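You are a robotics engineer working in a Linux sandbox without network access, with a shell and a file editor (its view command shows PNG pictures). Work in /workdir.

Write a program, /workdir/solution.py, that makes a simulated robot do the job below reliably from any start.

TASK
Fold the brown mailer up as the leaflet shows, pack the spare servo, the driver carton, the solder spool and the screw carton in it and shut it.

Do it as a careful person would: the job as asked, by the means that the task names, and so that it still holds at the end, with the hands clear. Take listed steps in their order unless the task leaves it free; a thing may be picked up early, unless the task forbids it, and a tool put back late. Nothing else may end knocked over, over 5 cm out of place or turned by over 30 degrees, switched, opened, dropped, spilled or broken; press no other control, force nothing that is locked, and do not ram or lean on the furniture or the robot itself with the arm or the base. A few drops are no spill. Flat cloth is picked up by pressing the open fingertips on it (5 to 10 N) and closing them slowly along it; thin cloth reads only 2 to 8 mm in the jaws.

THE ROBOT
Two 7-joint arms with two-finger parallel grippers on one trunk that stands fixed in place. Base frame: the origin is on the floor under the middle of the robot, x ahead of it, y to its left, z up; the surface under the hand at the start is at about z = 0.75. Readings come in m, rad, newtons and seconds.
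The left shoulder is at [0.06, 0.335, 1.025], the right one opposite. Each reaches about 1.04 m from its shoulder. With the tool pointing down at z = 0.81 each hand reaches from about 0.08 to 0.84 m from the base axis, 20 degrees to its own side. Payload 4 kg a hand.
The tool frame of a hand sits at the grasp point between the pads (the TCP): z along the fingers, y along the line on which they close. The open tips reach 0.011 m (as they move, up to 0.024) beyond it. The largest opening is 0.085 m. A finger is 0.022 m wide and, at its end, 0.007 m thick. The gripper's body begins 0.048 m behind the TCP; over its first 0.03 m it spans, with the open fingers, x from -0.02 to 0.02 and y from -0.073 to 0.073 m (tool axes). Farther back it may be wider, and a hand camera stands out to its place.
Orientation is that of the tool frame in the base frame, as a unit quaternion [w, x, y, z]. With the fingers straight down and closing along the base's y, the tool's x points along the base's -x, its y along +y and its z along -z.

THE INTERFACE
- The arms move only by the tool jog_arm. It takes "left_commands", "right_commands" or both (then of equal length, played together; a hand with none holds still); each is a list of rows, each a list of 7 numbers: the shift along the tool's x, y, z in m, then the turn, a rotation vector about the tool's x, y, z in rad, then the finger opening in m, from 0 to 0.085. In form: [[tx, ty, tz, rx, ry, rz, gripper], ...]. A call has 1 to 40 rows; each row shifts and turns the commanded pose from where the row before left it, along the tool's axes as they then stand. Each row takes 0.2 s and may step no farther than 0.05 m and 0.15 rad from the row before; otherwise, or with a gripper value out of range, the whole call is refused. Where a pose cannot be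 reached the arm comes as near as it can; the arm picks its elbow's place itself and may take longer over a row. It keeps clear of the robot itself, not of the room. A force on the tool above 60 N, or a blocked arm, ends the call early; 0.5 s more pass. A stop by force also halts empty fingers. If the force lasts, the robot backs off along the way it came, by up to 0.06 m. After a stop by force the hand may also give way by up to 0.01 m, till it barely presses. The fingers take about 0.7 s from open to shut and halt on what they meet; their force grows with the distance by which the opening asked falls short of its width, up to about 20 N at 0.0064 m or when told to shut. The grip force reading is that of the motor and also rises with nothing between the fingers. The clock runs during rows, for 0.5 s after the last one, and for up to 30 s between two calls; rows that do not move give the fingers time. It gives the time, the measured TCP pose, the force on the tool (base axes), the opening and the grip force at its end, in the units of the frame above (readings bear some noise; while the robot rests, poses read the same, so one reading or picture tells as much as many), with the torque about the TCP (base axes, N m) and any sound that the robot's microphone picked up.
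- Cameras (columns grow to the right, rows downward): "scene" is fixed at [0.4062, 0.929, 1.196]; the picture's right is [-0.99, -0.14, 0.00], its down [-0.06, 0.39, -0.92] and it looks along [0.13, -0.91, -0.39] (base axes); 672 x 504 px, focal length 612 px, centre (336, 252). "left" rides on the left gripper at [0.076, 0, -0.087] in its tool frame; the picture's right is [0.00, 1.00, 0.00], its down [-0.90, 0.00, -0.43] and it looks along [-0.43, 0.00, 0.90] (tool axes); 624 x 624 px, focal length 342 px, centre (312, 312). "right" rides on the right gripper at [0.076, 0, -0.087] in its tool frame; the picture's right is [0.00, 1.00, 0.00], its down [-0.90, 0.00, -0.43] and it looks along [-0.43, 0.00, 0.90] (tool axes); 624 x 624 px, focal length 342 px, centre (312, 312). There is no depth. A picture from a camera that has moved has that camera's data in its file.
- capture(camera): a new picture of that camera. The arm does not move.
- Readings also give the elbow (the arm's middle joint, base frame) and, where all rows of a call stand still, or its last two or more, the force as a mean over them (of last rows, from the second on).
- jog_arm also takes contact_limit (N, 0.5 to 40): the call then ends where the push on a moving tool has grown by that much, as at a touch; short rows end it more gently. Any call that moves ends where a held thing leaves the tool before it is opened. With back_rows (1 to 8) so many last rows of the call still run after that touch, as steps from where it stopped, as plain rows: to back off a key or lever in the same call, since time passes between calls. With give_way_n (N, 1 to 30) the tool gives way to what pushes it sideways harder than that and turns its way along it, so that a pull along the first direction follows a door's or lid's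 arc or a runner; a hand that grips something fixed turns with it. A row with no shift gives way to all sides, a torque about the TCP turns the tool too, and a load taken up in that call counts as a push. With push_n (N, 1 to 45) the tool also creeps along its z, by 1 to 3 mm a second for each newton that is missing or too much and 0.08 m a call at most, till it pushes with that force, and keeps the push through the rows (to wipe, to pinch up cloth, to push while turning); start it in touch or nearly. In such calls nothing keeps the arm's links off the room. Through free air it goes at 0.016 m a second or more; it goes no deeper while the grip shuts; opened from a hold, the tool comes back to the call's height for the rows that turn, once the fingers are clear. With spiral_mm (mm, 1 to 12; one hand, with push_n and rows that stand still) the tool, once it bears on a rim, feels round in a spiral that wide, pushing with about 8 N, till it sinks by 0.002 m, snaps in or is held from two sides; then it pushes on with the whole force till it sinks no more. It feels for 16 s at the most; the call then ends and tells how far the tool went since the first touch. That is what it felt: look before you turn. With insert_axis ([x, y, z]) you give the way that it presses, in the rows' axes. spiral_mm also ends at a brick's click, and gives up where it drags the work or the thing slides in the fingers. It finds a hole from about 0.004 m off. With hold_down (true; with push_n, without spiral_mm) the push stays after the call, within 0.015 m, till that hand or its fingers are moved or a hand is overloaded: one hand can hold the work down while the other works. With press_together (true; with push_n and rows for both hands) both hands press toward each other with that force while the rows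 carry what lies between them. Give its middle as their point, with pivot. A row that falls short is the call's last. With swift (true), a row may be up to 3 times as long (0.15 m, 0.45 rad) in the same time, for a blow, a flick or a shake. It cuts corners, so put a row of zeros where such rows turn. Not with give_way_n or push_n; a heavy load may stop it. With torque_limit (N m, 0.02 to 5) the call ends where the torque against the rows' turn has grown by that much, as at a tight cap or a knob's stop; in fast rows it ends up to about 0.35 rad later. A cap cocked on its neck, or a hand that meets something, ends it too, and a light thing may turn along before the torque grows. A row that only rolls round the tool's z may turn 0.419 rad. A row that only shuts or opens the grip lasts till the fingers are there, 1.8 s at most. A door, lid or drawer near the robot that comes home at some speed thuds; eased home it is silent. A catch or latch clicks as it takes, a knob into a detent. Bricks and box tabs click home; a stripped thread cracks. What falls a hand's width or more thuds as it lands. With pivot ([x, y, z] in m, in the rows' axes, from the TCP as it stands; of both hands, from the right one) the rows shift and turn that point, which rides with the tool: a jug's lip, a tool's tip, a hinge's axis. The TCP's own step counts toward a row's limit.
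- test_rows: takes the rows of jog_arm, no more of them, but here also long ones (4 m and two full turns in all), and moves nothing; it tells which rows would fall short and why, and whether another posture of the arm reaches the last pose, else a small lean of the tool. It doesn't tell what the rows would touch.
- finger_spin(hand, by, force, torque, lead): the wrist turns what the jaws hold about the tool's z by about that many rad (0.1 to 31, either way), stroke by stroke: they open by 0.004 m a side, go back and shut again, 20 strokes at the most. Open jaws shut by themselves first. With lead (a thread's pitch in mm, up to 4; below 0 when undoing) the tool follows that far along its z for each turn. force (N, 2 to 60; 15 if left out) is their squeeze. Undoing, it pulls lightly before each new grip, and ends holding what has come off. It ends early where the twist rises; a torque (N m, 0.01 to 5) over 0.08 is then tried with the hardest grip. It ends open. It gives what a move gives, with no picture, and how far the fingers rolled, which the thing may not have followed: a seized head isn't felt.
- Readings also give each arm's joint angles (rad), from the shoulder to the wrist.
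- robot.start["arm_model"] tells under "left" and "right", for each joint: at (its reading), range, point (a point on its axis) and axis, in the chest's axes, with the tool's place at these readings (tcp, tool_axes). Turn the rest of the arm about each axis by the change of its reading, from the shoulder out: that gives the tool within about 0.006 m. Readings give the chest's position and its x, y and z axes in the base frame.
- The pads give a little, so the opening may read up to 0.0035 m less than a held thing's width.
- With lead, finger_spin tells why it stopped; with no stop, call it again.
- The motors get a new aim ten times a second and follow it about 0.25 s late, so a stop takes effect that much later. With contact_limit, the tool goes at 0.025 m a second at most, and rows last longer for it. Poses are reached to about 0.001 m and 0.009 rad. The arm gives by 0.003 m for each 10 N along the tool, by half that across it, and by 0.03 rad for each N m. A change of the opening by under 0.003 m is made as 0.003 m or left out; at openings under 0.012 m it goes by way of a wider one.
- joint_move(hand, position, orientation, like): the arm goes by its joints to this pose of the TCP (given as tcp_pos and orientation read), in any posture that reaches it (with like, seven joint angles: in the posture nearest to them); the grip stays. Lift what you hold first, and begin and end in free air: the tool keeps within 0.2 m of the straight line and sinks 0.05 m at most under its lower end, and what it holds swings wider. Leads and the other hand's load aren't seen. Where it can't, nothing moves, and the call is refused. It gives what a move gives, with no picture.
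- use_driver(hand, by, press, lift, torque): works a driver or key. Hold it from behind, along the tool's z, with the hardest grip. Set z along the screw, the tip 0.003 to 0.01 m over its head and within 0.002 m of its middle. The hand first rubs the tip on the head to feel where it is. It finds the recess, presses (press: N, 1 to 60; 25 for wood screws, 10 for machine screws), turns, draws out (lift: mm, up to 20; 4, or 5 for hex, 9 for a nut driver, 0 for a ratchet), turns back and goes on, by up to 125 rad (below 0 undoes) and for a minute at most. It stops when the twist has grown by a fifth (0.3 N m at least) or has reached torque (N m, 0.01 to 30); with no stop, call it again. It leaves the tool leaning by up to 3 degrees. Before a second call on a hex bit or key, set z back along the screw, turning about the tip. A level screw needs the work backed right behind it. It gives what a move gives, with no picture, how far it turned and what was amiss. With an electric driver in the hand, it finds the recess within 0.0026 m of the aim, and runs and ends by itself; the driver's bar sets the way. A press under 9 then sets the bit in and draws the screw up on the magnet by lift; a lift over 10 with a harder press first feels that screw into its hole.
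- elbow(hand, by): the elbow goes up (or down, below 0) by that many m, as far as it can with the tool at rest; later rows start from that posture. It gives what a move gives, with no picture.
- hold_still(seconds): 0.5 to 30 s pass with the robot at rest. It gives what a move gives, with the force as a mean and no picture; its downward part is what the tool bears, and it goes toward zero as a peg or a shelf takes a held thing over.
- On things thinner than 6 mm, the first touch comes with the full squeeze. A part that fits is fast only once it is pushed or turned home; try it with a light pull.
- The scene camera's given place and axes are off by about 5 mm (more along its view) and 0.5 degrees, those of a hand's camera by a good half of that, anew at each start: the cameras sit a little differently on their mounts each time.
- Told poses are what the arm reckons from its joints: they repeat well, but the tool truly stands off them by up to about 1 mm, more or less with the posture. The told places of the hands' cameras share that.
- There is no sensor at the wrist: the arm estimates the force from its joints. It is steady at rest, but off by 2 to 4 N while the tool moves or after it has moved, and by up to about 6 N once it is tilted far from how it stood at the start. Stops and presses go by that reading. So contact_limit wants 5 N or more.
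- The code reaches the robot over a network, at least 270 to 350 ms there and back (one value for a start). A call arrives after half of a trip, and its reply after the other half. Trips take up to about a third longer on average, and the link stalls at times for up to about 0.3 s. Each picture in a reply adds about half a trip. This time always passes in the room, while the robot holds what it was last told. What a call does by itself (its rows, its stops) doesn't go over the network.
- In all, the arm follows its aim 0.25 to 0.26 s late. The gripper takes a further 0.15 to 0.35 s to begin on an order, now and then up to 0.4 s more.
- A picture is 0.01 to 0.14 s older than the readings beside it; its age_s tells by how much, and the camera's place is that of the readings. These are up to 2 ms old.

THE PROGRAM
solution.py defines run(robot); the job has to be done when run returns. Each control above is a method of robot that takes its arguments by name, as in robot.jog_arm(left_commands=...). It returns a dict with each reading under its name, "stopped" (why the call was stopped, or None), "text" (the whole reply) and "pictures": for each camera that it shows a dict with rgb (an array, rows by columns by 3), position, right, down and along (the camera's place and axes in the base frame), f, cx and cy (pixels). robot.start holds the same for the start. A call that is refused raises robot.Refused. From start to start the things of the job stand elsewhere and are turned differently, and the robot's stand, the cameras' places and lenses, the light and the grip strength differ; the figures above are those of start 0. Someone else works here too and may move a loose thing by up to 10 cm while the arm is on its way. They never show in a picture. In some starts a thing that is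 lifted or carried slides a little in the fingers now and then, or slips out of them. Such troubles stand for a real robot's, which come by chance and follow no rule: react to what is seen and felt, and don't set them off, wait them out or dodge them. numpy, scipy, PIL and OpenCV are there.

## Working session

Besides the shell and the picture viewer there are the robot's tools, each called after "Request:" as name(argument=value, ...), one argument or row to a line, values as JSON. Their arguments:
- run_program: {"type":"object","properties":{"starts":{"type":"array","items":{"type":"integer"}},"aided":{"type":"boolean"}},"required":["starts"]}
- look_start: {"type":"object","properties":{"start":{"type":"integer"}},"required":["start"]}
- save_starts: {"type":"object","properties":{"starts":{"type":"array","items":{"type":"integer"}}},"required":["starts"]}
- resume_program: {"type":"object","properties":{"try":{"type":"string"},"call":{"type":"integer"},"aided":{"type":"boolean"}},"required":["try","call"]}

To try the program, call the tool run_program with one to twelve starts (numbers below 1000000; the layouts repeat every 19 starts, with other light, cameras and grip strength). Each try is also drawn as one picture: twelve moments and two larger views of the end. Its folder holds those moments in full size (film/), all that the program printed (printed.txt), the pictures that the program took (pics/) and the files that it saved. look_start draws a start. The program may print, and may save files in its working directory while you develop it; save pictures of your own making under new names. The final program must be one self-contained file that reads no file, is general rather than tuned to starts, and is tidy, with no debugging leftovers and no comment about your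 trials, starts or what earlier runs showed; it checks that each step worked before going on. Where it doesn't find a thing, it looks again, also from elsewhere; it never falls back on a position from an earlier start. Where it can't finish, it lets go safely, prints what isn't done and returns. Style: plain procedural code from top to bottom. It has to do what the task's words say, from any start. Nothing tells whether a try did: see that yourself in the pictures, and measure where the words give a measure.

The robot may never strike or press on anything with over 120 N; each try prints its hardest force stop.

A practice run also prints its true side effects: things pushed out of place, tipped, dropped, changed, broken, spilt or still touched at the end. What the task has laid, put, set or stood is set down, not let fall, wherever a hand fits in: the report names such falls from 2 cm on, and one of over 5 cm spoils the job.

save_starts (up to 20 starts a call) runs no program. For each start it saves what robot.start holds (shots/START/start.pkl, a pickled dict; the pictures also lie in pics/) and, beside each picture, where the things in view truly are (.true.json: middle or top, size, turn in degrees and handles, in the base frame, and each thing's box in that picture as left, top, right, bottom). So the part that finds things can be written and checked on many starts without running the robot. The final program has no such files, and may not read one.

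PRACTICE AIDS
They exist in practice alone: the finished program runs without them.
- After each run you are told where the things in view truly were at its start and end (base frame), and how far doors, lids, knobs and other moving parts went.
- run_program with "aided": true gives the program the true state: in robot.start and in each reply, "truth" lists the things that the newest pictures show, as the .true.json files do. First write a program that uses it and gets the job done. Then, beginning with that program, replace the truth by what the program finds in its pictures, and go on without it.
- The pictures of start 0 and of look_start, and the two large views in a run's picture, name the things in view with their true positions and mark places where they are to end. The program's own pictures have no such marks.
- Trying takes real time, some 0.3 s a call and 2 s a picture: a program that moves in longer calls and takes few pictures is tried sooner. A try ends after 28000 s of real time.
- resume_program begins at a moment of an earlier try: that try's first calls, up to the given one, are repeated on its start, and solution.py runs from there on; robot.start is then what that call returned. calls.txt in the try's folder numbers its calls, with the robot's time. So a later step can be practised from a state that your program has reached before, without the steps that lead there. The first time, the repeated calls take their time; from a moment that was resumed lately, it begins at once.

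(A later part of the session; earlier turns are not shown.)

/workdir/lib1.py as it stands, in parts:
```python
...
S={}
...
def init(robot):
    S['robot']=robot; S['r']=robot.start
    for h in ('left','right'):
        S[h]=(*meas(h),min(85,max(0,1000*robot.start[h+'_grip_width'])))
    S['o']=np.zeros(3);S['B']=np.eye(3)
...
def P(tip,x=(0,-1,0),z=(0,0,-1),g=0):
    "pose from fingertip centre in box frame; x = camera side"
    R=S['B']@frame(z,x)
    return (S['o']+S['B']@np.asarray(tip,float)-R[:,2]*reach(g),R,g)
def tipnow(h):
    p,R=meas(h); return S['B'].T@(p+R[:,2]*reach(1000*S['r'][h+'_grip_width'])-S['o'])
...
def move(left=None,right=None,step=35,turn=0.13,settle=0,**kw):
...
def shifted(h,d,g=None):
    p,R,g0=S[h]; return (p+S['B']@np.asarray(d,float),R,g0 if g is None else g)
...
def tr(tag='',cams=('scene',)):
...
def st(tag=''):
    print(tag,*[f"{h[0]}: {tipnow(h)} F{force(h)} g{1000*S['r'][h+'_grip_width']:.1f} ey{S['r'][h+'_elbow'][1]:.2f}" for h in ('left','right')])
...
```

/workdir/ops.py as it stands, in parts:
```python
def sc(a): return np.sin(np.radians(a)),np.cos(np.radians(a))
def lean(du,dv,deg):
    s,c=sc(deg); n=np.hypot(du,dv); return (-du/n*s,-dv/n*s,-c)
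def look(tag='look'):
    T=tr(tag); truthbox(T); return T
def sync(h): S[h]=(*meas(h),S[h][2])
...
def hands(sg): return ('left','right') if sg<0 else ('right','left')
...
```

Request:
resume_program(
  try="018_start16",
  call=51,
  aided=true,
)

```text
start 16: the program ran to its end; ended at 186 s after 35 calls; force stops 0; side effects: spares box front is still touched; picture: runs/023_start16/film.png
truly, at the start (base frame, m): brown mailer middle [0.416, 0.099, 0.751], turned -96.0 degrees; spare servo middle [0.446, -0.197, 0.766], turned -89.0 degrees; brown mailer inside top [0.42, 0.099, 0.753], turned -96.0 degrees; driver carton middle [0.447, -0.281, 0.764], turned -89.0 degrees; solder spool middle [0.356, -0.198, 0.765], turned -89.0 degrees; screw carton middle [0.357, -0.282, 0.764], turned -89.0 degrees; brown mailer back wall middle [0.499, 0.091, 0.751], turned to -0.0 degrees (shut 90.0, open 0.0); picking board middle [0.401, -0.24, 0.753], turned -89.0 degrees; brown mailer left outer wall middle [0.427, 0.211, 0.751], turned to -0.0 degrees (shut 90.0, open 0.0); brown mailer left back ear middle [0.508, 0.194, 0.751], turned to 0.0 degrees (shut 90.0, open 0.0); brown mailer front wall middle [0.334, 0.108, 0.751], turned to 0.0 degrees (shut 90.0, open 0.0); brown mailer right back ear middle [0.487, -0.012, 0.751], turned to 0.0 degrees (shut 90.0, open 0.0); brown mailer right outer wall middle [0.405, -0.013, 0.751], turned to -0.0 degrees (shut 90.0, open 0.0); brown mailer left wall top middle [0.431, 0.243, 0.751], turned to 0.0 degrees (shut 90.0, open 0.0); brown mailer lid middle [0.58, 0.083, 0.751], turned to -0.0 degrees (shut 90.0, open 0.0); brown mailer left front ear middle [0.345, 0.21, 0.751], turned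 to -0.0 degrees (shut 90.0, open 0.0)
truly, at the end (base frame, m): brown mailer middle [0.349, 0.192, 0.752], turned -88.0 degrees; spare servo middle [0.446, -0.197, 0.766], turned -89.0 degrees; brown mailer inside top [0.353, 0.193, 0.753], turned -88.0 degrees; driver carton middle [0.447, -0.281, 0.764], turned -89.0 degrees; solder spool middle [0.356, -0.198, 0.765], turned -89.0 degrees; brown mailer front wall middle [0.294, 0.19, 0.78], turned to 89.6 degrees (shut 90.0, open 0.0); brown mailer right front ear middle [0.297, 0.087, 0.779], turned to -4.8 degrees (shut 90.0, open 0.0); brown mailer left inner wall middle [0.341, 0.369, 0.752], turned to 0.3 degrees (shut 90.0, open 0.0); brown mailer right outer wall middle [0.353, 0.08, 0.752], turned to 0.2 degrees (shut 90.0, open 0.0); brown mailer left wall top middle [0.342, 0.337, 0.752], turned to -0.3 degrees (shut 90.0, open 0.0); brown mailer back wall middle [0.405, 0.195, 0.781], turned to 85.8 degrees (shut 90.0, open 0.0); brown mailer left lid wing middle [0.406, 0.288, 0.862], turned to 0.1 degrees (shut 90.0, open 0.0); brown mailer left outer wall middle [0.344, 0.305, 0.752], turned to 0.1 degrees (shut 90.0, open 0.0); brown mailer left front ear middle [0.314, 0.276, 0.779], turned to 77.2 degrees (shut 90.0, open 0.0); brown mailer left back ear middle [0.378, 0.28, 0.781], turned to 74.6 degrees (shut 90.0, open 0.0); brown mailer right wall top middle [0.355, 0.048, 0.752], turned to -0.7 degrees (shut 90.0, open 0.0)
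truly, parts that move: brown mailer back wall turns from 90 (shut) to 0 (open) degrees: -0 at the start, -0 to 154.2 on the way, 85.8 at the end; brown mailer left outer wall turns from 90 (shut) to 0 (open) degrees: -0 at the start, -0 to 0.2 on the way, 0.1 at the end; brown mailer left back ear turns from 90 (shut) to 0 (open) degrees: 0 at the start, -50.9 to 130 on the way, 74.6 at the end; brown mailer front wall turns from 90 (shut) to 0 (open) degrees: 0 at the start, 0 to 142.3 on the way, 89.6 at the end; brown mailer right back ear turns from 90 (shut) to 0 (open) degrees: 0 at the start, -50.9 to 0.1 on the way, -24.2 at the end; brown mailer right outer wall turns from 90 (shut) to 0 (open) degrees: -0 at the start, -1.8 to 0.7 on the way, 0.2 at the end; brown mailer left wall top turns from 90 (shut) to 0 (open) degrees: 0 at the start, -0.3 to 0.2 on the way, -0.3 at the end; brown mailer lid turns from 90 (shut) to 0 (open) degrees: -0 at the start, -1.9 to 14.4 on the way, -0.2 at the end
look box [348. 186. 751.] yaw -88.0 tilt 0 BW=81 FW=84 LID=1 RBE=-1 RFE=-5 RIW=1 RWT=-1 TF=4
 l: [25.6 32.4 32.3] F[-0.4  5.4  8.1] g0.0 ey0.23 r: [167.4   2.3   7.5] F[10.6 -3.  27.4] g74.7 ey-0.30
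145 box [0. 0. 1.] yaw -88.0 tilt 0 BW=139 FW=84 LBE=-4 RBE=-4 RFE=-5 RIW=1 RWT=-1
 l: [25.7 29.  28.5] F[-1.8  5.2 23.7] g0.0 ey0.23 r: [167.4   2.2   7.5] F[10.5 -2.8 27.1] g74.7 ey-0.30
over box [0. 0. 1.] yaw -88.0 tilt 0 BW=146 FW=84 LBE=-18 RBE=-18 RFE=-5 RIW=1 RWT=-1
rest box [0. 0. 2.] yaw -88.0 tilt 0 BW=92 RBE=-24 RFE=-5 RIW=1 RWT=-1 TF=4
done box [0. 0. 2.] yaw -88.0 tilt 0 RBE=-24 RFE=-5 RIW=1 RWT=-1 TF=4
look box [0. 0. 2.] yaw -88.0 tilt 0 RBE=-24 RFE=-5 RIW=1 RWT=-1 TF=4
pinched l: [-149.5  -90.9  130.3] F[ 2.7 -0.5 -0.6] g0.0 ey0.40 r: [ 22.3 -54.8  11.6] F[ 2.7 -0.2 -0.9] g3.3 ey-0.17
held l: [-149.3  -91.1  130.4] F[ 2.8 -0.5 -0.6] g0.0 ey0.40 r: [ 17.8 -53.6  11.1] F[11.1 -2.5 20.5] g2.7 ey-0.16
look box [-4.   0.1  2. ] yaw -88.0 tilt 0 BW=89 FW=90 LFE=-5 RBE=-24 RFE=-5 RIW=1 RWT=-1
front ear l: [-95.4 -31.6  14.1] F[ 1.5 -3.  -2.1] g0.0 ey0.67 r: [ 20.9 -53.3  11.2] F[10.2 -2.1 21. ] g2.7 ey-0.16
 box [-1.  1.  2.] yaw -88.0 tilt 0 BW=89 FW=90 LBE=-24 LFE=74 RFE=-5
look box [-1.  1.  2.] yaw -88.0 tilt 0 BW=90 FW=90 LBE=-21 RFE=-5 RWT=-1
back ear l: [-95.8  30.4  14.5] F[ 1.5  0.5 -1.6] g0.0 ey0.65 r: [ 21.  -54.4  10.8] F[10.  -2.3 23. ] g3.3 ey-0.16
 box [-0. -1.  2.] yaw -87.0 tilt 1 BW=92 FW=90 LBE=73 LFE=37 RFE=-5
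kinked box [-1. -1.  2.] yaw -87.0 tilt 0 BW=90 FW=90 LBE=36 LFE=37 RFE=-5
 l: [-70.3  -0.5  14.6] F[ 0.9 -1.4 -2.4] g34.5 ey0.66 r: [ 20.6 -53.6  10.7] F[ 9.7 -2.1 22.9] g3.3 ey-0.16
70 box [0.1 1.  2. ] yaw -88.0 tilt 0 BW=89 FW=90 LBE=117 LFE=121 RFE=-5
 l: [-59.8  -0.7  14.6] F[ 0.1 -0.  -2.3] g34.5 ey0.66 r: [ 20.5 -53.6  10.7] F[ 9.9 -2.1 21.9] g3.3 ey-0.16
60 box [0.1 1.  2. ] yaw -88.0 tilt 0 BW=88 FW=90 LBE=130 LFE=134 RFE=-5
ears box [0.1 1.  2. ] yaw -88.0 tilt 0 BW=86 FW=90 LBE=75 LFE=77 RFE=-5
```

```bash
cd /workdir
cat >> ops.py <<'E'
def chain(low,lwt,liw,r):
    d=lambda a:np.array(sc(a)[::-1])
    return np.array([83,1.5])+58*d(low)+7*d(low+lwt)+r*d(low+lwt+liw)+1.5*d(low+lwt+liw-90)
def QQ(sg):
    def Q(w,z,lam=0,g=0,v=0,ref='lead'):
        s,c=sc(lam); k,b={'lead':(g/2+7,0),'ledge':(g/2+13,6),'outer':(-g/2,0),'inner':(g/2,0),'mid':(0,0)}[ref]
        return P([sg*(w+k*c-b*s),v,z-k*s-b*c],F,lean(sg,0,lam),g)
    return Q
def s_side(sg):
    h,o=hands(sg); look(); Q=QQ(sg)
    V=-28; edge=209; push=8
    move(**{h:[Q(edge+9,90,v=V),Q(edge+9,10,v=V)]})
    move(**{h:[Q(edge+9,-1,v=V),Q(edge+9,-1,v=V),Q(edge-push,-1,v=V)]},step=5,settle=1); st('push')
    got=tipnow(h)[0]*sg-7; print('  edge',got-edge); L=61; H=got-L
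    move(**{h:[Q(got-push,-1,v=V)]+[Q(H+(L-push)*sc(a)[1],-1+(L-push*0.6)*sc(a)[0],v=V) for a in np.linspace(3,58,12)]},step=7); st('kinked'); tr()
    C=lambda p,g=0,R=92:Q(83+R*sc(p)[1],1.5+R*sc(p)[0],40,g,0,'ledge')
    move(**{h:[Q(215,45,v=V),Q(215,22,40,ref='ledge')]},step=15); look('rest')
    move(**{h:[Q(185,22,40,ref='ledge'),C(20),C(30),C(40),C(50)]},step=10); st(); tr('50')
    move(**{h:[Q(*chain(50,6,40,22),40,10),Q(*chain(65,5,40,17),40,26),Q(*chain(80,5,40,17),40,30),Q(*chain(90,5,40,17),40,30)]},step=10); st(); tr('up')
    I=lambda a,lam,r=11:Q(*chain(90,a,45,r),lam,30,0,'inner')
    move(**{h:[I(15,40),I(35,38),I(55,32)]},step=4); st(); tr('55')
    move(**{h:[I(75,26),I(92,20),I(100,18)]},step=4); st(); tr('100')
def s_roll(sg):
    h,o=hands(sg); Q=QQ(sg)
    O=lambda w,z,lam,g:Q(w,z,lam,g,0,'outer')
    move(**{h:[O(88,38,10,26),O(85,28,0,24)]},step=5); st(); tr('24')
    move(**{h:[O(85,22,0,16)]},step=5,settle=3); st(); tr('16')
    move(**{h:[O(85,22,0,11)]},step=5,settle=3); st(); tr('11')
    move(**{h:[O(79.5,22,0,0)]},step=5,settle=4); st(); tr('shut')
    move(**{h:[O(94,22,0,30)]},step=5,settle=4); tr('open')
    move(**{h:[O(94,90,0,30)]}); tr('free')
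E
cat > e.py <<'E'
def run(robot):
    init(robot)
    s_side(-1); s_roll(-1)
E
cat lib1.py ops.py e.py > solution.py
```

```text
(no output)
```

Request:
resume_program(
  try="023_start16",
  call=86,
  aided=true,
)

```text
start 16: the program ran to its end; ended at 228 s after 27 calls; force stops 0; side effects: spares box front is still touched; picture: runs/024_start16/film.png
truly, at the start (base frame, m): brown mailer middle [0.416, 0.099, 0.751], turned -96.0 degrees; spare servo middle [0.446, -0.197, 0.766], turned -89.0 degrees; brown mailer inside top [0.42, 0.099, 0.753], turned -96.0 degrees; driver carton middle [0.447, -0.281, 0.764], turned -89.0 degrees; solder spool middle [0.356, -0.198, 0.765], turned -89.0 degrees; screw carton middle [0.357, -0.282, 0.764], turned -89.0 degrees; brown mailer back wall middle [0.499, 0.091, 0.751], turned to -0.0 degrees (shut 90.0, open 0.0); picking board middle [0.401, -0.24, 0.753], turned -89.0 degrees; brown mailer left outer wall middle [0.427, 0.211, 0.751], turned to -0.0 degrees (shut 90.0, open 0.0); brown mailer left back ear middle [0.508, 0.194, 0.751], turned to 0.0 degrees (shut 90.0, open 0.0); brown mailer front wall middle [0.334, 0.108, 0.751], turned to 0.0 degrees (shut 90.0, open 0.0); brown mailer right back ear middle [0.487, -0.012, 0.751], turned to 0.0 degrees (shut 90.0, open 0.0); brown mailer right outer wall middle [0.405, -0.013, 0.751], turned to -0.0 degrees (shut 90.0, open 0.0); brown mailer left wall top middle [0.431, 0.243, 0.751], turned to 0.0 degrees (shut 90.0, open 0.0); brown mailer lid middle [0.58, 0.083, 0.751], turned to -0.0 degrees (shut 90.0, open 0.0); brown mailer left front ear middle [0.345, 0.21, 0.751], turned to -0.0 degrees (shut 90.0, open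 0.0)
truly, at the end (base frame, m): brown mailer middle [0.349, 0.194, 0.752], turned -88.0 degrees; spare servo middle [0.446, -0.197, 0.766], turned -89.0 degrees; brown mailer inside top [0.353, 0.195, 0.753], turned -88.0 degrees; driver carton middle [0.447, -0.281, 0.764], turned -89.0 degrees; brown mailer front wall middle [0.295, 0.192, 0.78], turned to 89.4 degrees (shut 90.0, open 0.0); brown mailer left inner wall middle [0.345, 0.29, 0.816], turned to 74.4 degrees (shut 90.0, open 0.0); brown mailer left lid wing middle [0.414, 0.29, 0.862], turned to 0.1 degrees (shut 90.0, open 0.0); brown mailer right front ear middle [0.297, 0.089, 0.779], turned to -4.8 degrees (shut 90.0, open 0.0); brown mailer left wall top middle [0.344, 0.315, 0.8], turned to 28.5 degrees (shut 90.0, open 0.0); brown mailer left back ear middle [0.38, 0.28, 0.782], turned to 80.0 degrees (shut 90.0, open 0.0); brown mailer left front ear middle [0.315, 0.275, 0.779], turned to 86.0 degrees (shut 90.0, open 0.0); brown mailer left outer wall middle [0.345, 0.296, 0.774], turned to 51.1 degrees (shut 90.0, open 0.0); brown mailer right outer wall middle [0.354, 0.082, 0.752], turned to 0.2 degrees (shut 90.0, open 0.0); brown mailer lid middle [0.418, 0.197, 0.861], turned to 0.3 degrees (shut 90.0, open 0.0); brown mailer back wall middle [0.407, 0.197, 0.781], turned to 81.8 degrees (shut 90.0, open 0.0); brown mailer right wall top middle [0.355, 0.05, 0.752], turned to -0.6 degrees (shut 90.0, open 0.0)
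truly, parts that move: brown mailer back wall turns from 90 (shut) to 0 (open) degrees: -0 at the start, -0 to 154.2 on the way, 81.8 at the end; brown mailer left outer wall turns from 90 (shut) to 0 (open) degrees: -0 at the start, -0.2 to 90.5 on the way, 51.1 at the end; brown mailer left back ear turns from 90 (shut) to 0 (open) degrees: 0 at the start, -50.9 to 130 on the way, 80 at the end; brown mailer front wall turns from 90 (shut) to 0 (open) degrees: 0 at the start, 0 to 90 on the way, 89.4 at the end; brown mailer right back ear turns from 90 (shut) to 0 (open) degrees: 0 at the start, -50.9 to 0 on the way, -24.2 at the end; brown mailer right outer wall turns from 90 (shut) to 0 (open) degrees: -0 at the start, -0 to 0.2 on the way, 0.2 at the end; brown mailer left wall top turns from 90 (shut) to 0 (open) degrees: 0 at the start, -0.3 to 57.6 on the way, 28.5 at the end; brown mailer lid turns from 90 (shut) to 0 (open) degrees: -0 at the start, -1.9 to 1.4 on the way, 0.3 at the end
look box [349. 192. 752.] yaw -88.0 tilt 0 BW=86 FW=90 LBE=75 LFE=77 RBE=-24 RFE=-5 RWT=-1
push l: [-213.1  -27.3   -0. ] F[-10.8  -0.1   2.6] g0.0 ey0.50 r: [ 20.4 -54.2  10.7] F[ 9.  -1.7 22.3] g3.3 ey-0.16
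  edge -2.8797259067502807
kinked l: [-183.7  -27.1   50.1] F[-8.7 -1.6 11.7] g0.0 ey0.48 r: [ 20.7 -54.2  10.7] F[ 9.2 -2.2 21.6] g2.7 ey-0.16
 box [-1.  0.  2.] yaw -88.0 tilt 0 BW=86 FW=90 LBE=75 LFE=77 LIW=55 LWT=4 RBE=-24 RFE=-5 RWT=-1
rest box [-1.  0.  2.] yaw -88.0 tilt 0 BW=86 FW=90 LBE=75 LFE=77 LIW=25 LWT=0 LID=0 RBE=-24 RFE=-5 RWT=-1
 l: [-148.2    0.6   59. ] F[-0.2 -0.1 -2.5] g0.0 ey0.74 r: [ 21.4 -54.3  10.5] F[ 8.7 -3.  21.6] g3.3 ey-0.16
50 box [0. 0. 1.] yaw -88.0 tilt 0 BW=86 FW=88 LBE=75 LFE=79 LIW=49 LOW=27 LWT=11 RBE=-24 RFE=-5 RWT=-1
 l: [-88.3   1.2  66.5] F[ 0.5 -0.   2.9] g28.8 ey0.72 r: [ 21.2 -53.9  10.4] F[ 8.1 -2.1 21.8] g2.7 ey-0.16
up box [0. 0. 1.] yaw -88.0 tilt 0 BW=80 FW=89 LBE=86 LFE=88 LIW=67 LOW=75 LWT=12 RBE=-24 RFE=-5 RIW=1 RWT=-1
 l: [-79.    0.8  56.5] F[1.5 1.1 1.5] g28.5 ey0.69 r: [ 21.  -54.   10.4] F[ 9.9 -1.8 25.4] g2.7 ey-0.16
55 box [0. 0. 2.] yaw -88.0 tilt 0 BW=80 FW=89 LBE=88 LFE=89 LIW=91 LOW=83 LWT=12 RFE=-5 RWT=-1
 l: [-81.2   1.   47.9] F[ 3.7 -2.4  6.8] g29.1 ey0.61 r: [ 20.8 -54.   10.4] F[ 7.8 -1.5 23.8] g2.7 ey-0.16
100 box [0. 0. 1.] yaw -88.0 tilt 0 BW=80 FW=89 LBE=88 LFE=89 LIW=118 LOW=86 LWT=11 RFE=-5 RWT=-1
 l: [-72.8   1.1  29.6] F[-1.   0.   2.3] g24.3 ey0.47 r: [ 20.5 -53.9   9.8] F[ 8.7 -1.6 23.9] g2.7 ey-0.16
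24 box [0. 0. 2.] yaw -88.0 tilt 0 BW=82 FW=89 LBE=90 LFE=90 LIW=132 LOW=90 LWT=20 RBE=-24 RFE=-5 RWT=-1
 l: [-76.8   1.   23.9] F[2.  0.3 3.3] g17.7 ey0.48 r: [ 20.3 -53.9   9.7] F[ 8.4 -1.5 23.6] g2.7 ey-0.16
16 box [-1.  0.  1.] yaw -88.0 tilt 0 BW=82 FW=89 LBE=90 LFE=90 LIW=126 LOW=90 LWT=40 RBE=-24 RFE=-5 RWT=-1
 l: [-78.8   0.9  22.7] F[ 3.8 -1.2  0.1] g13.5 ey0.48 r: [ 20.2 -53.9   9.7] F[ 8.2 -1.7 23.2] g2.7 ey-0.16
11 box [-1.  0.  2.] yaw -88.0 tilt 0 BW=82 FW=89 LBE=90 LFE=90 LIW=124 LOW=90 LWT=48 RBE=-24 RFE=-5 RWT=-1
 l: [-81.    0.9  22.3] F[-2.1 -1.   0.5] g9.3 ey0.48 r: [ 20.1 -53.9   9.7] F[ 8.  -1.5 23.5] g2.7 ey-0.16
shut box [-1.  0.  2.] yaw -88.0 tilt 0 BW=82 FW=90 LBE=90 LFE=90 LIW=122 LOW=90 LWT=58 RFE=-5 RWT=-1
open box [-1.  0.  2.] yaw -88.0 tilt 0 BW=82 FW=89 LBE=89 LFE=89 LIW=115 LOW=89 LWT=44 RFE=-5 RWT=-1
free box [-1.  0.  2.] yaw -88.0 tilt 0 BW=82 FW=89 LBE=80 LFE=86 LIW=74 LOW=51 LWT=28 RFE=-5 RWT=-1
```

```bash
cd /workdir; tail -28 runs/024_start16/calls.txt | tr '\n' ';'
cat >> ops.py <<'E'
def s_up(sg):
    h,o=hands(sg); look(); Q=QQ(sg)
    C=lambda p,g=0,R=92:Q(83+R*sc(p)[1],1.5+R*sc(p)[0],40,g,0,'ledge')
    move(**{h:[Q(185,22,40,ref='ledge'),C(20),C(30),C(40),C(50),C(60),C(70),C(80,15),C(90,36),C(100,36),C(108,36)]},step=10); st(); tr('up')
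    I=lambda w,z,lam,g=21:Q(w,z,lam,g,0,'inner')
    move(**{h:[I(70,72,42)]},step=4,settle=3); st(); tr('near')
    move(**{h:[I(66,62,33)]},step=3); st(); tr('40')
    move(**{h:[I(65.5,55,26)]},step=3); st(); tr('60')
    move(**{h:[I(66.5,49,21)]},step=3); st(); tr('80')
    move(**{h:[I(67,45,17)]},step=3); st(); tr('95')
def s_roll(sg):
    h,o=hands(sg); Q=QQ(sg)
    O=lambda w,z,lam,g:Q(w,z,lam,g,0,'outer')
    move(**{h:[O(85,36,8,21),O(85,26,0,21)]},step=5); st(); tr('21')
    move(**{h:[O(85,22,0,15)]},step=5,settle=3); st(); tr('15')
    move(**{h:[O(85,22,0,11)]},step=5,settle=3); st(); tr('11')
    move(**{h:[O(79.5,22,0,0)]},step=5,settle=4); st(); tr('shut')
    move(**{h:[O(88,22,0,20)]},step=5,settle=4); tr('open')
    move(**{h:[O(94,90,0,30)]}); tr('free')
E
cat > e.py <<'E'
def run(robot):
    init(robot)
    s_up(-1); s_roll(-1)
E
cat lib1.py ops.py e.py > solution.py
```

```text
86 185.6 s capture;87 186.1 s capture;88 191.8 s jog_arm;89 194.4 s jog_arm;90 197.9 s jog_arm;91 198.2 s capture;92 201.0 s jog_arm;93 201.3 s capture;94 204.5 s jog_arm;95 204.9 s capture;96 207.5 s jog_arm;97 207.8 s capture;98 210.0 s jog_arm;99 210.3 s capture;100 211.9 s jog_arm;101 212.3 s capture;102 215.4 s jog_arm;103 215.7 s capture;104 218.2 s jog_arm;105 218.5 s capture;106 220.3 s jog_arm;107 220.7 s capture;108 222.9 s jog_arm;109 223.2 s capture;110 225.6 s jog_arm;111 225.9 s capture;112 227.3 s jog_arm;113 227.7 s capture;
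```

Request:
resume_program(
  try="024_start16",
  call=92,
  aided=true,
)

```text
start 16: the program ran to its end; ended at 231 s after 25 calls; force stops 0; side effects: spares box front is still touched; picture: runs/025_start16/film.png
truly, at the start (base frame, m): brown mailer middle [0.416, 0.099, 0.751], turned -96.0 degrees; spare servo middle [0.446, -0.197, 0.766], turned -89.0 degrees; brown mailer inside top [0.42, 0.099, 0.753], turned -96.0 degrees; driver carton middle [0.447, -0.281, 0.764], turned -89.0 degrees; solder spool middle [0.356, -0.198, 0.765], turned -89.0 degrees; screw carton middle [0.357, -0.282, 0.764], turned -89.0 degrees; brown mailer back wall middle [0.499, 0.091, 0.751], turned to -0.0 degrees (shut 90.0, open 0.0); picking board middle [0.401, -0.24, 0.753], turned -89.0 degrees; brown mailer left outer wall middle [0.427, 0.211, 0.751], turned to -0.0 degrees (shut 90.0, open 0.0); brown mailer left back ear middle [0.508, 0.194, 0.751], turned to 0.0 degrees (shut 90.0, open 0.0); brown mailer front wall middle [0.334, 0.108, 0.751], turned to 0.0 degrees (shut 90.0, open 0.0); brown mailer right back ear middle [0.487, -0.012, 0.751], turned to 0.0 degrees (shut 90.0, open 0.0); brown mailer right outer wall middle [0.405, -0.013, 0.751], turned to -0.0 degrees (shut 90.0, open 0.0); brown mailer left wall top middle [0.431, 0.243, 0.751], turned to 0.0 degrees (shut 90.0, open 0.0); brown mailer lid middle [0.58, 0.083, 0.751], turned to -0.0 degrees (shut 90.0, open 0.0); brown mailer left front ear middle [0.345, 0.21, 0.751], turned to -0.0 degrees (shut 90.0, open 0.0)
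truly, at the end (base frame, m): brown mailer middle [0.349, 0.194, 0.752], turned -88.0 degrees; spare servo middle [0.446, -0.197, 0.766], turned -89.0 degrees; brown mailer inside top [0.353, 0.194, 0.753], turned -88.0 degrees; driver carton middle [0.447, -0.281, 0.764], turned -89.0 degrees; solder spool middle [0.356, -0.198, 0.765], turned -89.0 degrees; brown mailer front wall middle [0.295, 0.192, 0.78], turned to 89.4 degrees (shut 90.0, open 0.0); brown mailer left inner wall middle [0.345, 0.289, 0.816], turned to 74.5 degrees (shut 90.0, open 0.0); brown mailer left lid wing middle [0.417, 0.29, 0.861], turned to 0.1 degrees (shut 90.0, open 0.0); brown mailer left wall top middle [0.344, 0.314, 0.8], turned to 29.2 degrees (shut 90.0, open 0.0); brown mailer left back ear middle [0.381, 0.28, 0.783], turned to 79.2 degrees (shut 90.0, open 0.0); brown mailer left front ear middle [0.315, 0.275, 0.779], turned to 86.0 degrees (shut 90.0, open 0.0); brown mailer left outer wall middle [0.345, 0.296, 0.774], turned to 51.3 degrees (shut 90.0, open 0.0); brown mailer right outer wall middle [0.354, 0.082, 0.752], turned to 0.2 degrees (shut 90.0, open 0.0); brown mailer lid middle [0.42, 0.197, 0.861], turned to 0.3 degrees (shut 90.0, open 0.0); brown mailer back wall middle [0.408, 0.197, 0.78], turned to 80.7 degrees (shut 90.0, open 0.0); brown mailer right wall top middle [0.355, 0.05, 0.752], turned to -0.6 degrees (shut 90.0, open 0.0)
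truly, parts that move: brown mailer back wall turns from 90 (shut) to 0 (open) degrees: -0 at the start, -0 to 85.8 on the way, 80.7 at the end; brown mailer left outer wall turns from 90 (shut) to 0 (open) degrees: -0 at the start, -0.2 to 90.5 on the way, 51.3 at the end; brown mailer left back ear turns from 90 (shut) to 0 (open) degrees: 0 at the start, 0 to 90.1 on the way, 79.2 at the end; brown mailer front wall turns from 90 (shut) to 0 (open) degrees: 0 at the start, 0 to 89.6 on the way, 89.4 at the end; brown mailer right back ear turns from 90 (shut) to 0 (open) degrees: 0 at the start, -24.2 to 0 on the way, -24.2 at the end; brown mailer right outer wall turns from 90 (shut) to 0 (open) degrees: -0 at the start, -0 to 0.2 on the way, 0.2 at the end; brown mailer left wall top turns from 90 (shut) to 0 (open) degrees: 0 at the start, -0.3 to 57.5 on the way, 29.2 at the end; brown mailer lid turns from 90 (shut) to 0 (open) degrees: -0 at the start, -0 to 0.5 on the way, 0.3 at the end
look box [349. 193. 752.] yaw -88.0 tilt 0 BW=86 FW=90 LBE=75 LFE=77 LIW=25 LWT=0 LID=0 RBE=-24 RWT=-1
 l: [-74.3  -0.7  64.6] F[1.2 0.9 0.8] g36.3 ey0.72 r: [ 21.1 -53.8  10.1] F[ 7.5 -0.8 23.1] g2.7 ey-0.16
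up box [0. 0. 1.] yaw -88.0 tilt 0 BW=80 FW=90 LBE=89 LFE=89 LIW=61 LOW=87 LWT=11 RBE=-24 RIW=1 RWT=-1
 l: [-77.8  -1.   65.4] F[ 2.7 -1.   1.5] g21.6 ey0.72 r: [ 21.  -53.9  10.1] F[ 7.5  0.1 22. ] g2.7 ey-0.16
near box [0. 0. 1.] yaw -88.0 tilt 0 BW=80 FW=89 LBE=89 LFE=89 LIW=60 LOW=89 LWT=9 RBE=-24 RIW=1 RWT=-1
 l: [-74.8  -0.6  57.5] F[ 0.7 -1.1  2.7] g21.6 ey0.69 r: [ 20.7 -54.   10.1] F[ 8.2 -0.2 23.9] g2.7 ey-0.16
40 box [0. 0. 1.] yaw -88.0 tilt 0 BW=80 FW=89 LBE=90 LFE=90 LIW=86 LOW=90 LWT=14 RWT=-1
 l: [-74.3  -0.1  51.3] F[0.1 0.2 1.7] g21.9 ey0.65 r: [ 20.6 -54.   10.1] F[ 6.8 -0.1 23.5] g2.7 ey-0.16
60 box [0. 0. 1.] yaw -88.0 tilt 0 BW=80 FW=89 LBE=90 LFE=90 LIW=110 LOW=90 LWT=12 RWT=-1
 l: [-75.9  -0.7  45.4] F[ 0.9 -0.3  1.7] g21.6 ey0.62 r: [ 20.5 -54.   10. ] F[ 7.4 -0.2 24. ] g2.7 ey-0.16
80 box [0. 0. 1.] yaw -88.0 tilt 0 BW=80 FW=89 LBE=89 LFE=89 LIW=125 LOW=88 LWT=10 RWT=-1
 l: [-76.1  -0.5  42.2] F[ 2.6 -0.5  2.6] g21.6 ey0.59 r: [ 20.4 -53.9  10. ] F[ 7.1 -0.2 23.4] g2.7 ey-0.16
95 box [0. 0. 1.] yaw -88.0 tilt 0 BW=80 FW=89 LBE=90 LFE=90 LIW=132 LOW=90 LWT=10 RWT=-1
 l: [-74.   -0.   28.2] F[-1.1 -0.2  6.5] g22.5 ey0.47 r: [ 20.3 -53.9  10. ] F[ 7.4 -0.1 23. ] g2.7 ey-0.16
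21 box [-1.  0.  1.] yaw -88.0 tilt 0 BW=80 FW=89 LBE=90 LFE=90 LIW=129 LOW=90 LWT=27 RBE=-24 RWT=-1
 l: [-77.6  -0.2  22.4] F[-1.2  1.6  2.2] g15.9 ey0.47 r: [ 20.2 -54.    9.7] F[ 7.1  0.1 23.2] g2.7 ey-0.16
15 box [-1.  0.  2.] yaw -88.0 tilt 0 BW=81 FW=89 LBE=90 LFE=90 LIW=124 LOW=90 LWT=45 RBE=-24 RWT=-1
 l: [-79.2  -0.4  21.5] F[0.4 0.8 0.9] g13.2 ey0.47 r: [ 20.1 -54.    9.7] F[ 7.2 -0.3 23.6] g2.7 ey-0.16
11 box [-1.  0.  2.] yaw -88.0 tilt 0 BW=81 FW=89 LBE=90 LFE=90 LIW=123 LOW=90 LWT=51 RBE=-24 RWT=-1
 l: [-81.1  -0.3  21.6] F[-3.5  0.8  0.8] g9.3 ey0.47 r: [ 20.  -54.    9.7] F[ 7.  -0.2 23.7] g2.7 ey-0.16
shut box [-1.  0.  2.] yaw -88.0 tilt 0 BW=81 FW=90 LBE=90 LFE=90 LIW=122 LOW=90 LWT=58 RWT=-1
open box [-1.  0.  2.] yaw -88.0 tilt 0 BW=81 FW=89 LBE=90 LFE=90 LIW=118 LOW=90 LWT=47 RBE=-24 RWT=-1
free box [-1.  0.  2.] yaw -88.0 tilt 0 BW=81 FW=89 LBE=79 LFE=86 LIW=74 LOW=51 LWT=29 RWT=-1
```

```bash
cd /workdir; tail -12 runs/025_start16/calls.txt | tr '\n' ';'
cat > e.py <<'E'
def run(robot):
    init(robot); sg=-1; h,o=hands(sg); look(); Q=QQ(sg)
    M=lambda w,z,g,v:Q(w,z,0,g,v,'mid')
    move(**{h:[M(78,22,16,0),M(78,22,16,0),M(78,22,16,0),M(78,22,16,24)]},step=8)
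    move(**{h:[M(80,22,0,24)]},settle=4); st(); tr()
    sync(o); move(**{o:[shifted(o,[0,0,0],30)]*4+[shifted(o,[60,0,90],30)]}); look('released')
    Z=lean(1,0,50)
    E=lambda w,z:P([-w,-20,z],F,Z,0)
    move(**{o:[E(0,130),E(60,85),E(76,74)]}); st(); tr()
    for z in (66,62,58,54,50):
        move(**{o:[E(76,z)]},step=3); st(); tr(z); print(S['r'].get('sound'),[k for k in S['r'] if 'sound' in k or 'hear' in k])
    move(**{h:[M(80,22,14,24)]},settle=4); st(); tr('loose')
    move(**{o:[E(76,46)]},step=3); st(); tr(46)
    move(**{o:[E(76,74),E(0,130)]}); tr('unpressed')
    move(**{h:[M(80,22,30,24)]},settle=4); move(**{h:[M(80,100,30,24)]}); tr('free')
E
cat lib1.py ops.py e.py > solution.py
```

```text
106 218.5 s jog_arm;107 218.9 s capture;108 220.9 s jog_arm;109 221.3 s capture;110 223.1 s jog_arm;111 223.4 s capture;112 225.8 s jog_arm;113 226.2 s capture;114 228.2 s jog_arm;115 228.5 s capture;116 229.9 s jog_arm;117 230.2 s capture;
```

Request:
resume_program(
  try="025_start16",
  call=113,
  aided=true,
)

```text
start 16: the program ran to its end; ended at 260 s after 27 calls; force stops 0; side effects: spares box left side is still touched; spares box left inner is still touched; picture: runs/026_start16/film.png
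truly, at the start (base frame, m): brown mailer middle [0.416, 0.099, 0.751], turned -96.0 degrees; spare servo middle [0.446, -0.197, 0.766], turned -89.0 degrees; brown mailer inside top [0.42, 0.099, 0.753], turned -96.0 degrees; driver carton middle [0.447, -0.281, 0.764], turned -89.0 degrees; solder spool middle [0.356, -0.198, 0.765], turned -89.0 degrees; screw carton middle [0.357, -0.282, 0.764], turned -89.0 degrees; brown mailer back wall middle [0.499, 0.091, 0.751], turned to -0.0 degrees (shut 90.0, open 0.0); picking board middle [0.401, -0.24, 0.753], turned -89.0 degrees; brown mailer left outer wall middle [0.427, 0.211, 0.751], turned to -0.0 degrees (shut 90.0, open 0.0); brown mailer left back ear middle [0.508, 0.194, 0.751], turned to 0.0 degrees (shut 90.0, open 0.0); brown mailer front wall middle [0.334, 0.108, 0.751], turned to 0.0 degrees (shut 90.0, open 0.0); brown mailer right back ear middle [0.487, -0.012, 0.751], turned to 0.0 degrees (shut 90.0, open 0.0); brown mailer right outer wall middle [0.405, -0.013, 0.751], turned to -0.0 degrees (shut 90.0, open 0.0); brown mailer left wall top middle [0.431, 0.243, 0.751], turned to 0.0 degrees (shut 90.0, open 0.0); brown mailer lid middle [0.58, 0.083, 0.751], turned to -0.0 degrees (shut 90.0, open 0.0); brown mailer left front ear middle [0.345, 0.21, 0.751], turned to -0.0 degrees (shut 90.0, open 0.0)
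truly, at the end (base frame, m): brown mailer middle [0.35, 0.21, 0.806], turned -89.0 degrees; spare servo middle [0.446, -0.197, 0.766], turned -89.0 degrees; brown mailer inside top [0.354, 0.21, 0.807], turned -89.0 degrees; solder spool middle [0.356, -0.198, 0.765], turned -89.0 degrees; screw carton middle [0.357, -0.282, 0.764], turned -89.0 degrees; brown mailer left wall top middle [0.354, 0.274, 0.887], turned to 42.2 degrees (shut 90.0, open 0.0); brown mailer left inner wall middle [0.353, 0.261, 0.862], turned to 102.9 degrees (shut 90.0, open 0.0); brown mailer left back ear middle [0.387, 0.28, 0.855], turned to 89.0 degrees (shut 90.0, open 0.0); brown mailer left outer wall middle [0.352, 0.284, 0.857], turned to 87.7 degrees (shut 90.0, open 0.0); brown mailer left front ear middle [0.32, 0.279, 0.858], turned to 89.2 degrees (shut 90.0, open 0.0); brown mailer front wall middle [0.297, 0.201, 0.838], turned to 86.8 degrees (shut 90.0, open 0.0); brown mailer left lid wing middle [0.431, 0.273, 0.931], turned to -0.0 degrees (shut 90.0, open 0.0); brown mailer back wall middle [0.411, 0.204, 0.83], turned to 80.6 degrees (shut 90.0, open 0.0); brown mailer lid middle [0.432, 0.183, 0.905], turned to -1.5 degrees (shut 90.0, open 0.0); brown mailer right front ear middle [0.296, 0.101, 0.809], turned to -4.8 degrees (shut 90.0, open 0.0); brown mailer right outer wall middle [0.351, 0.101, 0.777], turned to 1.4 degrees (shut 90.0, open 0.0)
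truly, parts that move: brown mailer back wall turns from 90 (shut) to 0 (open) degrees: -0 at the start, -0 to 85.8 on the way, 80.6 at the end; brown mailer left outer wall turns from 90 (shut) to 0 (open) degrees: -0 at the start, -0 to 90.5 on the way, 87.7 at the end; brown mailer left back ear turns from 90 (shut) to 0 (open) degrees: 0 at the start, 0 to 90.1 on the way, 89 at the end; brown mailer front wall turns from 90 (shut) to 0 (open) degrees: 0 at the start, 0 to 89.5 on the way, 86.8 at the end; brown mailer right back ear turns from 90 (shut) to 0 (open) degrees: 0 at the start, -24.2 to 0 on the way, -24.1 at the end; brown mailer right outer wall turns from 90 (shut) to 0 (open) degrees: -0 at the start, -0 to 1.4 on the way, 1.4 at the end; brown mailer left wall top turns from 90 (shut) to 0 (open) degrees: 0 at the start, 0 to 59.4 on the way, 42.2 at the end; brown mailer lid turns from 90 (shut) to 0 (open) degrees: -0 at the start, -2.6 to 0.5 on the way, -1.5 at the end
 [349. 194. 752.] yaw -88.0 tilt 0 BW=81 FW=90 LBE=90 LFE=90 LIW=122 LOW=90 LWT=58 RBE=-24 RWT=-1
 l: [-79.6  23.7  21.2] F[-1.9 -2.2 -0.5] g9.3 ey0.48 r: [ 20.4 -53.    9.6] F[ 7.4 -1.2 24.8] g3.3 ey-0.16
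 box [0.1 2.  2. ] yaw -89.0 tilt 0 BW=81 FW=89 LBE=90 LFE=90 LIW=122 LOW=90 LWT=58 LID=-2 RBE=-24 RIW=1 RWT=-1
released box [2.1 1.9 2. ] yaw -88.0 tilt 1 BW=81 FW=89 LBE=90 LFE=90 LIW=121 LOW=90 LWT=59 LID=-2 RFE=-5
 l: [-81.6  22.2  21.1] F[-2.1 -0.8 -0.3] g9.3 ey0.48 r: [-74.7 -22.7  56.9] F[ 5.  -2.3 -0.3] g0.0 ey-0.15
 box [-1.  0.  2.] yaw -89.0 tilt 1 BW=81 FW=89 LBE=90 LFE=90 LIW=120 LOW=90 LWT=59 LID=-2 RBE=-24 RFE=-5 TF=4
 l: [-81.1  21.9  21.1] F[-2.3 -1.1 -0.3] g9.3 ey0.48 r: [-74.3 -22.4  50.4] F[ 4.4 -1.5  0.4] g0.0 ey-0.14
66 box [-1.  0.  2.] yaw -89.0 tilt 1 BW=81 FW=89 LBE=90 LFE=90 LIW=120 LOW=90 LWT=59 LID=-2 RBE=-24 RFE=-5 TF=4
None []
 l: [-81.2  21.9  21.1] F[-2.6 -1.2 -0.2] g9.3 ey0.48 r: [-74.7 -23.   46.4] F[ 5.7 -0.5  0. ] g0.0 ey-0.14
62 box [-1. -1.  2.] yaw -89.0 tilt 1 BW=81 FW=89 LBE=90 LFE=90 LIW=120 LOW=90 LWT=59 LID=-2 RBE=-24 RFE=-5 RWT=-1 TF=4
None []
 l: [-81.3  21.9  21.1] F[-2.5 -1.2 -0.2] g9.3 ey0.48 r: [-74.5 -23.2  41.5] F[ 4.6 -0.5  0.8] g0.0 ey-0.14
58 box [-1. -1.  2.] yaw -89.0 tilt 1 BW=81 FW=89 LBE=90 LFE=90 LIW=120 LOW=90 LWT=59 LID=-2 RBE=-24 RFE=-5 RWT=-1 TF=4
None []
 l: [-81.1  21.8  21.1] F[-2.6 -1.2 -0.3] g9.3 ey0.48 r: [-74.3 -23.   38.4] F[ 5.4 -1.8  1.4] g0.0 ey-0.14
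54 box [-1. -1.  2.] yaw -89.0 tilt 1 BW=81 FW=89 LBE=90 LFE=90 LIW=120 LOW=90 LWT=59 LID=-2 RBE=-24 RFE=-5 RWT=-1 TF=4
None []
 l: [-81.2  21.9  21.1] F[-2.7 -1.  -0.2] g9.3 ey0.48 r: [-74.4 -23.3  34.5] F[ 5.7 -1.1  1. ] g0.0 ey-0.13
50 box [-1. -1.  2.] yaw -89.0 tilt 0 BW=81 FW=89 LBE=90 LFE=90 LIW=120 LOW=90 LWT=59 LID=-2 RBE=-24 RFE=-5 TF=4
None []
 l: [-78.1  24.2  21.1] F[ 0.4 -1.1  0.3] g15.3 ey0.48 r: [-75.  -23.4  33.6] F[ 3.6 -1.8 -1.2] g0.0 ey-0.13
loose box [-3.3 -7.9  2. ] yaw -96.0 tilt 0 BW=81 FW=88 LBE=90 LFE=90 LIW=121 LOW=90 LWT=54 LID=-3 RBE=-24 RFE=-5 TF=4
 l: [-78.1  24.2  21.1] F[ 0.3 -0.7  0.3] g14.7 ey0.48 r: [-74.7 -23.2  30.1] F[ 4.1 -0.6 -0.9] g0.0 ey-0.13
46 box [-3.3 -7.9  1. ] yaw -95.0 tilt 0 BW=81 FW=88 LBE=90 LFE=90 LIW=121 LOW=90 LWT=54 LID=-3 RBE=-24 RFE=-5 TF=4
unpressed box [-1.1 -4.   2. ] yaw -92.0 tilt 0 BW=81 FW=88 LBE=90 LFE=90 LIW=120 LOW=90 LWT=54 LID=-2 RBE=-24 RFE=-5 TF=4
free box [-18.   -0.4  56. ] yaw -89.0 tilt 16 BW=81 FW=87 LBE=89 LFE=89 LIW=103 LOW=88 LWT=42 LID=-2 RFE=-5 ROW=1
```

```bash
cd /workdir; tail -28 runs/026_start16/calls.txt | head -10 | tr '\n' ';'
cat > e.py <<'E'
def run(robot):
    init(robot); sg=-1; h,o=hands(sg); look(); Q=QQ(sg)
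    S[h]=(*S[h][:2],0)
    M=lambda w,z,g,v:Q(w,z,0,g,v,'mid')
    Z=lean(1,0,50)
    E=lambda w,z:P([-w,-20,z],F,Z,0)
    move(**{o:[E(0,130),E(60,90),E(76,76)]}); st(); tr()
    for z in (68,63,59,55,51):
        move(**{o:[E(76,z)]},step=3); st(); tr(z)
    move(**{h:[shifted(h,[0,0,0],13)]},settle=4); st(); tr('loose')
    move(**{o:[E(76,46)]},step=3); st(); tr(46)
    move(**{o:[E(76,74),E(0,130)]}); tr('unpressed')
    move(**{h:[shifted(h,[0,0,0],30)]},settle=4); tr('free')
E
cat lib1.py ops.py e.py > solution.py
```

```text
113 226.2 s capture;114 226.7 s capture;115 228.9 s jog_arm;116 230.7 s jog_arm;117 231.0 s capture;118 234.2 s jog_arm;119 234.5 s capture;120 239.3 s jog_arm;121 239.6 s capture;122 241.2 s jog_arm;
```

Request:
resume_program(
  try="026_start16",
  call=119,
  aided=true,
)

```text
start 16: the program ran to its end; ended at 259 s after 21 calls; force stops 0; side effects: spares box lid is still touched; spares box left inner is still touched; picture: runs/027_start16/film.png
truly, at the start (base frame, m): brown mailer middle [0.416, 0.099, 0.751], turned -96.0 degrees; spare servo middle [0.446, -0.197, 0.766], turned -89.0 degrees; brown mailer inside top [0.42, 0.099, 0.753], turned -96.0 degrees; driver carton middle [0.447, -0.281, 0.764], turned -89.0 degrees; solder spool middle [0.356, -0.198, 0.765], turned -89.0 degrees; screw carton middle [0.357, -0.282, 0.764], turned -89.0 degrees; brown mailer back wall middle [0.499, 0.091, 0.751], turned to -0.0 degrees (shut 90.0, open 0.0); picking board middle [0.401, -0.24, 0.753], turned -89.0 degrees; brown mailer left outer wall middle [0.427, 0.211, 0.751], turned to -0.0 degrees (shut 90.0, open 0.0); brown mailer left back ear middle [0.508, 0.194, 0.751], turned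 to 0.0 degrees (shut 90.0, open 0.0); brown mailer front wall middle [0.334, 0.108, 0.751], turned to 0.0 degrees (shut 90.0, open 0.0); brown mailer right back ear middle [0.487, -0.012, 0.751], turned to 0.0 degrees (shut 90.0, open 0.0); brown mailer right outer wall middle [0.405, -0.013, 0.751], turned to -0.0 degrees (shut 90.0, open 0.0); brown mailer left wall top middle [0.431, 0.243, 0.751], turned to 0.0 degrees (shut 90.0, open 0.0); brown mailer lid middle [0.58, 0.083, 0.751], turned to -0.0 degrees (shut 90.0, open 0.0); brown mailer left front ear middle [0.345, 0.21, 0.751], turned to -0.0 degrees (shut 90.0, open 0.0)
truly, at the end (base frame, m): brown mailer middle [0.351, 0.2, 0.751], turned -89.0 degrees; brown mailer inside top [0.355, 0.2, 0.753], turned -89.0 degrees; solder spool middle [0.356, -0.198, 0.765], turned -89.0 degrees; screw carton middle [0.357, -0.282, 0.764], turned -89.0 degrees; brown mailer left back ear middle [0.384, 0.281, 0.782], turned to 89.1 degrees (shut 90.0, open 0.0); brown mailer left inner wall middle [0.35, 0.266, 0.788], turned to 101.6 degrees (shut 90.0, open 0.0); brown mailer left outer wall middle [0.349, 0.284, 0.781], turned to 88.4 degrees (shut 90.0, open 0.0); brown mailer left wall top middle [0.349, 0.282, 0.812], turned to 52.6 degrees (shut 90.0, open 0.0); brown mailer left front ear middle [0.318, 0.279, 0.78], turned to 89.3 degrees (shut 90.0, open 0.0); brown mailer back wall middle [0.41, 0.201, 0.78], turned to 81.4 degrees (shut 90.0, open 0.0); brown mailer left lid wing middle [0.421, 0.294, 0.861], turned to -0.3 degrees (shut 90.0, open 0.0); brown mailer lid middle [0.423, 0.201, 0.86], turned to -1.5 degrees (shut 90.0, open 0.0); brown mailer front wall middle [0.296, 0.198, 0.78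], turned to 87.0 degrees (shut 90.0, open 0.0); brown mailer tuck flap middle [0.435, 0.202, 0.937], turned to 3.5 degrees (shut 90.0, open 0.0); brown mailer right lid wing middle [0.426, 0.108, 0.861], turned to 0.1 degrees (shut 90.0, open 0.0); brown mailer right front ear middle [0.297, 0.095, 0.779], turned to -4.8 degrees (shut 90.0, open 0.0)
truly, parts that move: brown mailer back wall turns from 90 (shut) to 0 (open) degrees: -0 at the start, -0 to 81.5 on the way, 81.4 at the end; brown mailer left outer wall turns from 90 (shut) to 0 (open) degrees: -0 at the start, -0 to 90.5 on the way, 88.4 at the end; brown mailer left back ear turns from 90 (shut) to 0 (open) degrees: 0 at the start, 0 to 90 on the way, 89.1 at the end; brown mailer front wall turns from 90 (shut) to 0 (open) degrees: 0 at the start, 0 to 89.5 on the way, 87 at the end; brown mailer right back ear turns from 90 (shut) to 0 (open) degrees: 0 at the start, -24.2 to 0 on the way, -24.1 at the end; brown mailer right outer wall turns from 90 (shut) to 0 (open) degrees: -0 at the start, -0 to 0.3 on the way, 0.3 at the end; brown mailer left wall top turns from 90 (shut) to 0 (open) degrees: 0 at the start, 0 to 70.8 on the way, 52.6 at the end; brown mailer lid turns from 90 (shut) to 0 (open) degrees: -0 at the start, -2.2 to 0.4 on the way, -1.5 at the end
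look box [351. 192. 752.] yaw -88.0 tilt 1 BW=81 FW=89 LBE=90 LFE=90 LIW=121 LOW=90 LWT=59 LID=-2 RFE=-5
 l: [-79.9  22.1  21.3] F[ 0.6 -0.7 -0.5] g9.3 ey0.48 r: [-76.1 -20.1  76.1] F[ 3.2 -1.  -1.1] g0.0 ey-0.16
 box [0. 0. 2.] yaw -88.0 tilt 1 BW=81 FW=89 LBE=90 LFE=90 LIW=120 LOW=90 LWT=59 LID=-2 RBE=-24 RFE=-5 TF=4
 l: [-80.   22.1  21.3] F[ 0.5 -0.7 -0.5] g9.3 ey0.48 r: [-75.8 -19.8  68.4] F[ 1.5 -2.3 -0.6] g0.0 ey-0.15
68 box [0. 0. 2.] yaw -88.0 tilt 1 BW=81 FW=89 LBE=90 LFE=90 LIW=120 LOW=90 LWT=59 LID=-2 RBE=-24 RFE=-5 TF=4
 l: [-80.   22.1  21.3] F[ 0.4 -1.  -0.8] g9.3 ey0.48 r: [-76.5 -20.5  63.5] F[ 3.1 -0.8 -1.4] g0.0 ey-0.15
63 box [0. 0. 2.] yaw -88.0 tilt 1 BW=81 FW=89 LBE=90 LFE=90 LIW=120 LOW=90 LWT=59 LID=-2 RBE=-24 RFE=-5 RIW=1 TF=4
 l: [-80.3  22.1  21.1] F[-0.7 -0.4 -0.7] g9.3 ey0.48 r: [-76.2 -19.9  61.8] F[ 2.7 -1.3  1.3] g0.0 ey-0.15
59 box [0. 0. 2.] yaw -88.0 tilt 1 BW=81 FW=89 LBE=90 LFE=90 LIW=120 LOW=90 LWT=59 LID=-2 RBE=-24 RFE=-5 RIW=1 TF=4
 l: [-80.3  22.2  21.1] F[-2.   0.2 -0.7] g9.3 ey0.48 r: [-76.6 -20.   61.5] F[ 5.  -2.4  7.1] g0.0 ey-0.14
55 box [0. 0. 3.] yaw -88.0 tilt 1 BW=81 FW=89 LBE=90 LFE=90 LIW=120 LOW=90 LWT=60 LID=-2 RBE=-24 RFE=-5 RIW=1 TF=4
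 l: [-80.8  22.3  20.9] F[-2.8  0.3 -0.7] g9.3 ey0.49 r: [-76.9 -19.6  61.2] F[ 7.1 -2.2 12.8] g0.0 ey-0.14
51 box [0. 0. 3.] yaw -89.0 tilt 1 BW=81 FW=89 LBE=90 LFE=90 LIW=120 LOW=90 LWT=60 LID=-2 RBE=-24 RFE=-5 RIW=1 TF=4
 l: [-80.1  22.   21.3] F[ 0.5  1.6 -0.2] g13.5 ey0.48 r: [-78.9 -19.7  60.7] F[ 4.7 -1.5 11. ] g0.0 ey-0.14
loose box [-1.  0.  4.] yaw -88.0 tilt 2 BW=81 FW=88 LBE=90 LFE=90 LIW=107 LOW=90 LWT=67 LID=-2 RBE=-24 RFE=-5 RIW=1 TF=4
 l: [-81.   21.9  21.2] F[-1.9  1.3 -0.3] g13.5 ey0.49 r: [-79.4 -19.7  60.2] F[ 7.5 -4.1 17.5] g0.0 ey-0.14
46 box [-1.  0.  5.] yaw -88.0 tilt 2 BW=82 FW=88 LBE=90 LFE=90 LIW=104 LOW=90 LWT=71 LID=-2 RBE=-24 RFE=-5 RIW=1 TF=4
unpressed box [-2.   0.1  2. ] yaw -88.0 tilt 0 BW=81 FW=88 LBE=89 LFE=90 LIW=110 LOW=90 LWT=64 LID=-2 RBE=-24 RFE=-5 TF=4
free box [-8.   0.3  1. ] yaw -89.0 tilt 0 BW=81 FW=87 LBE=89 LFE=89 LIW=102 LOW=88 LWT=53 LID=-2 RBE=-24 RFE=-5 TF=4
```

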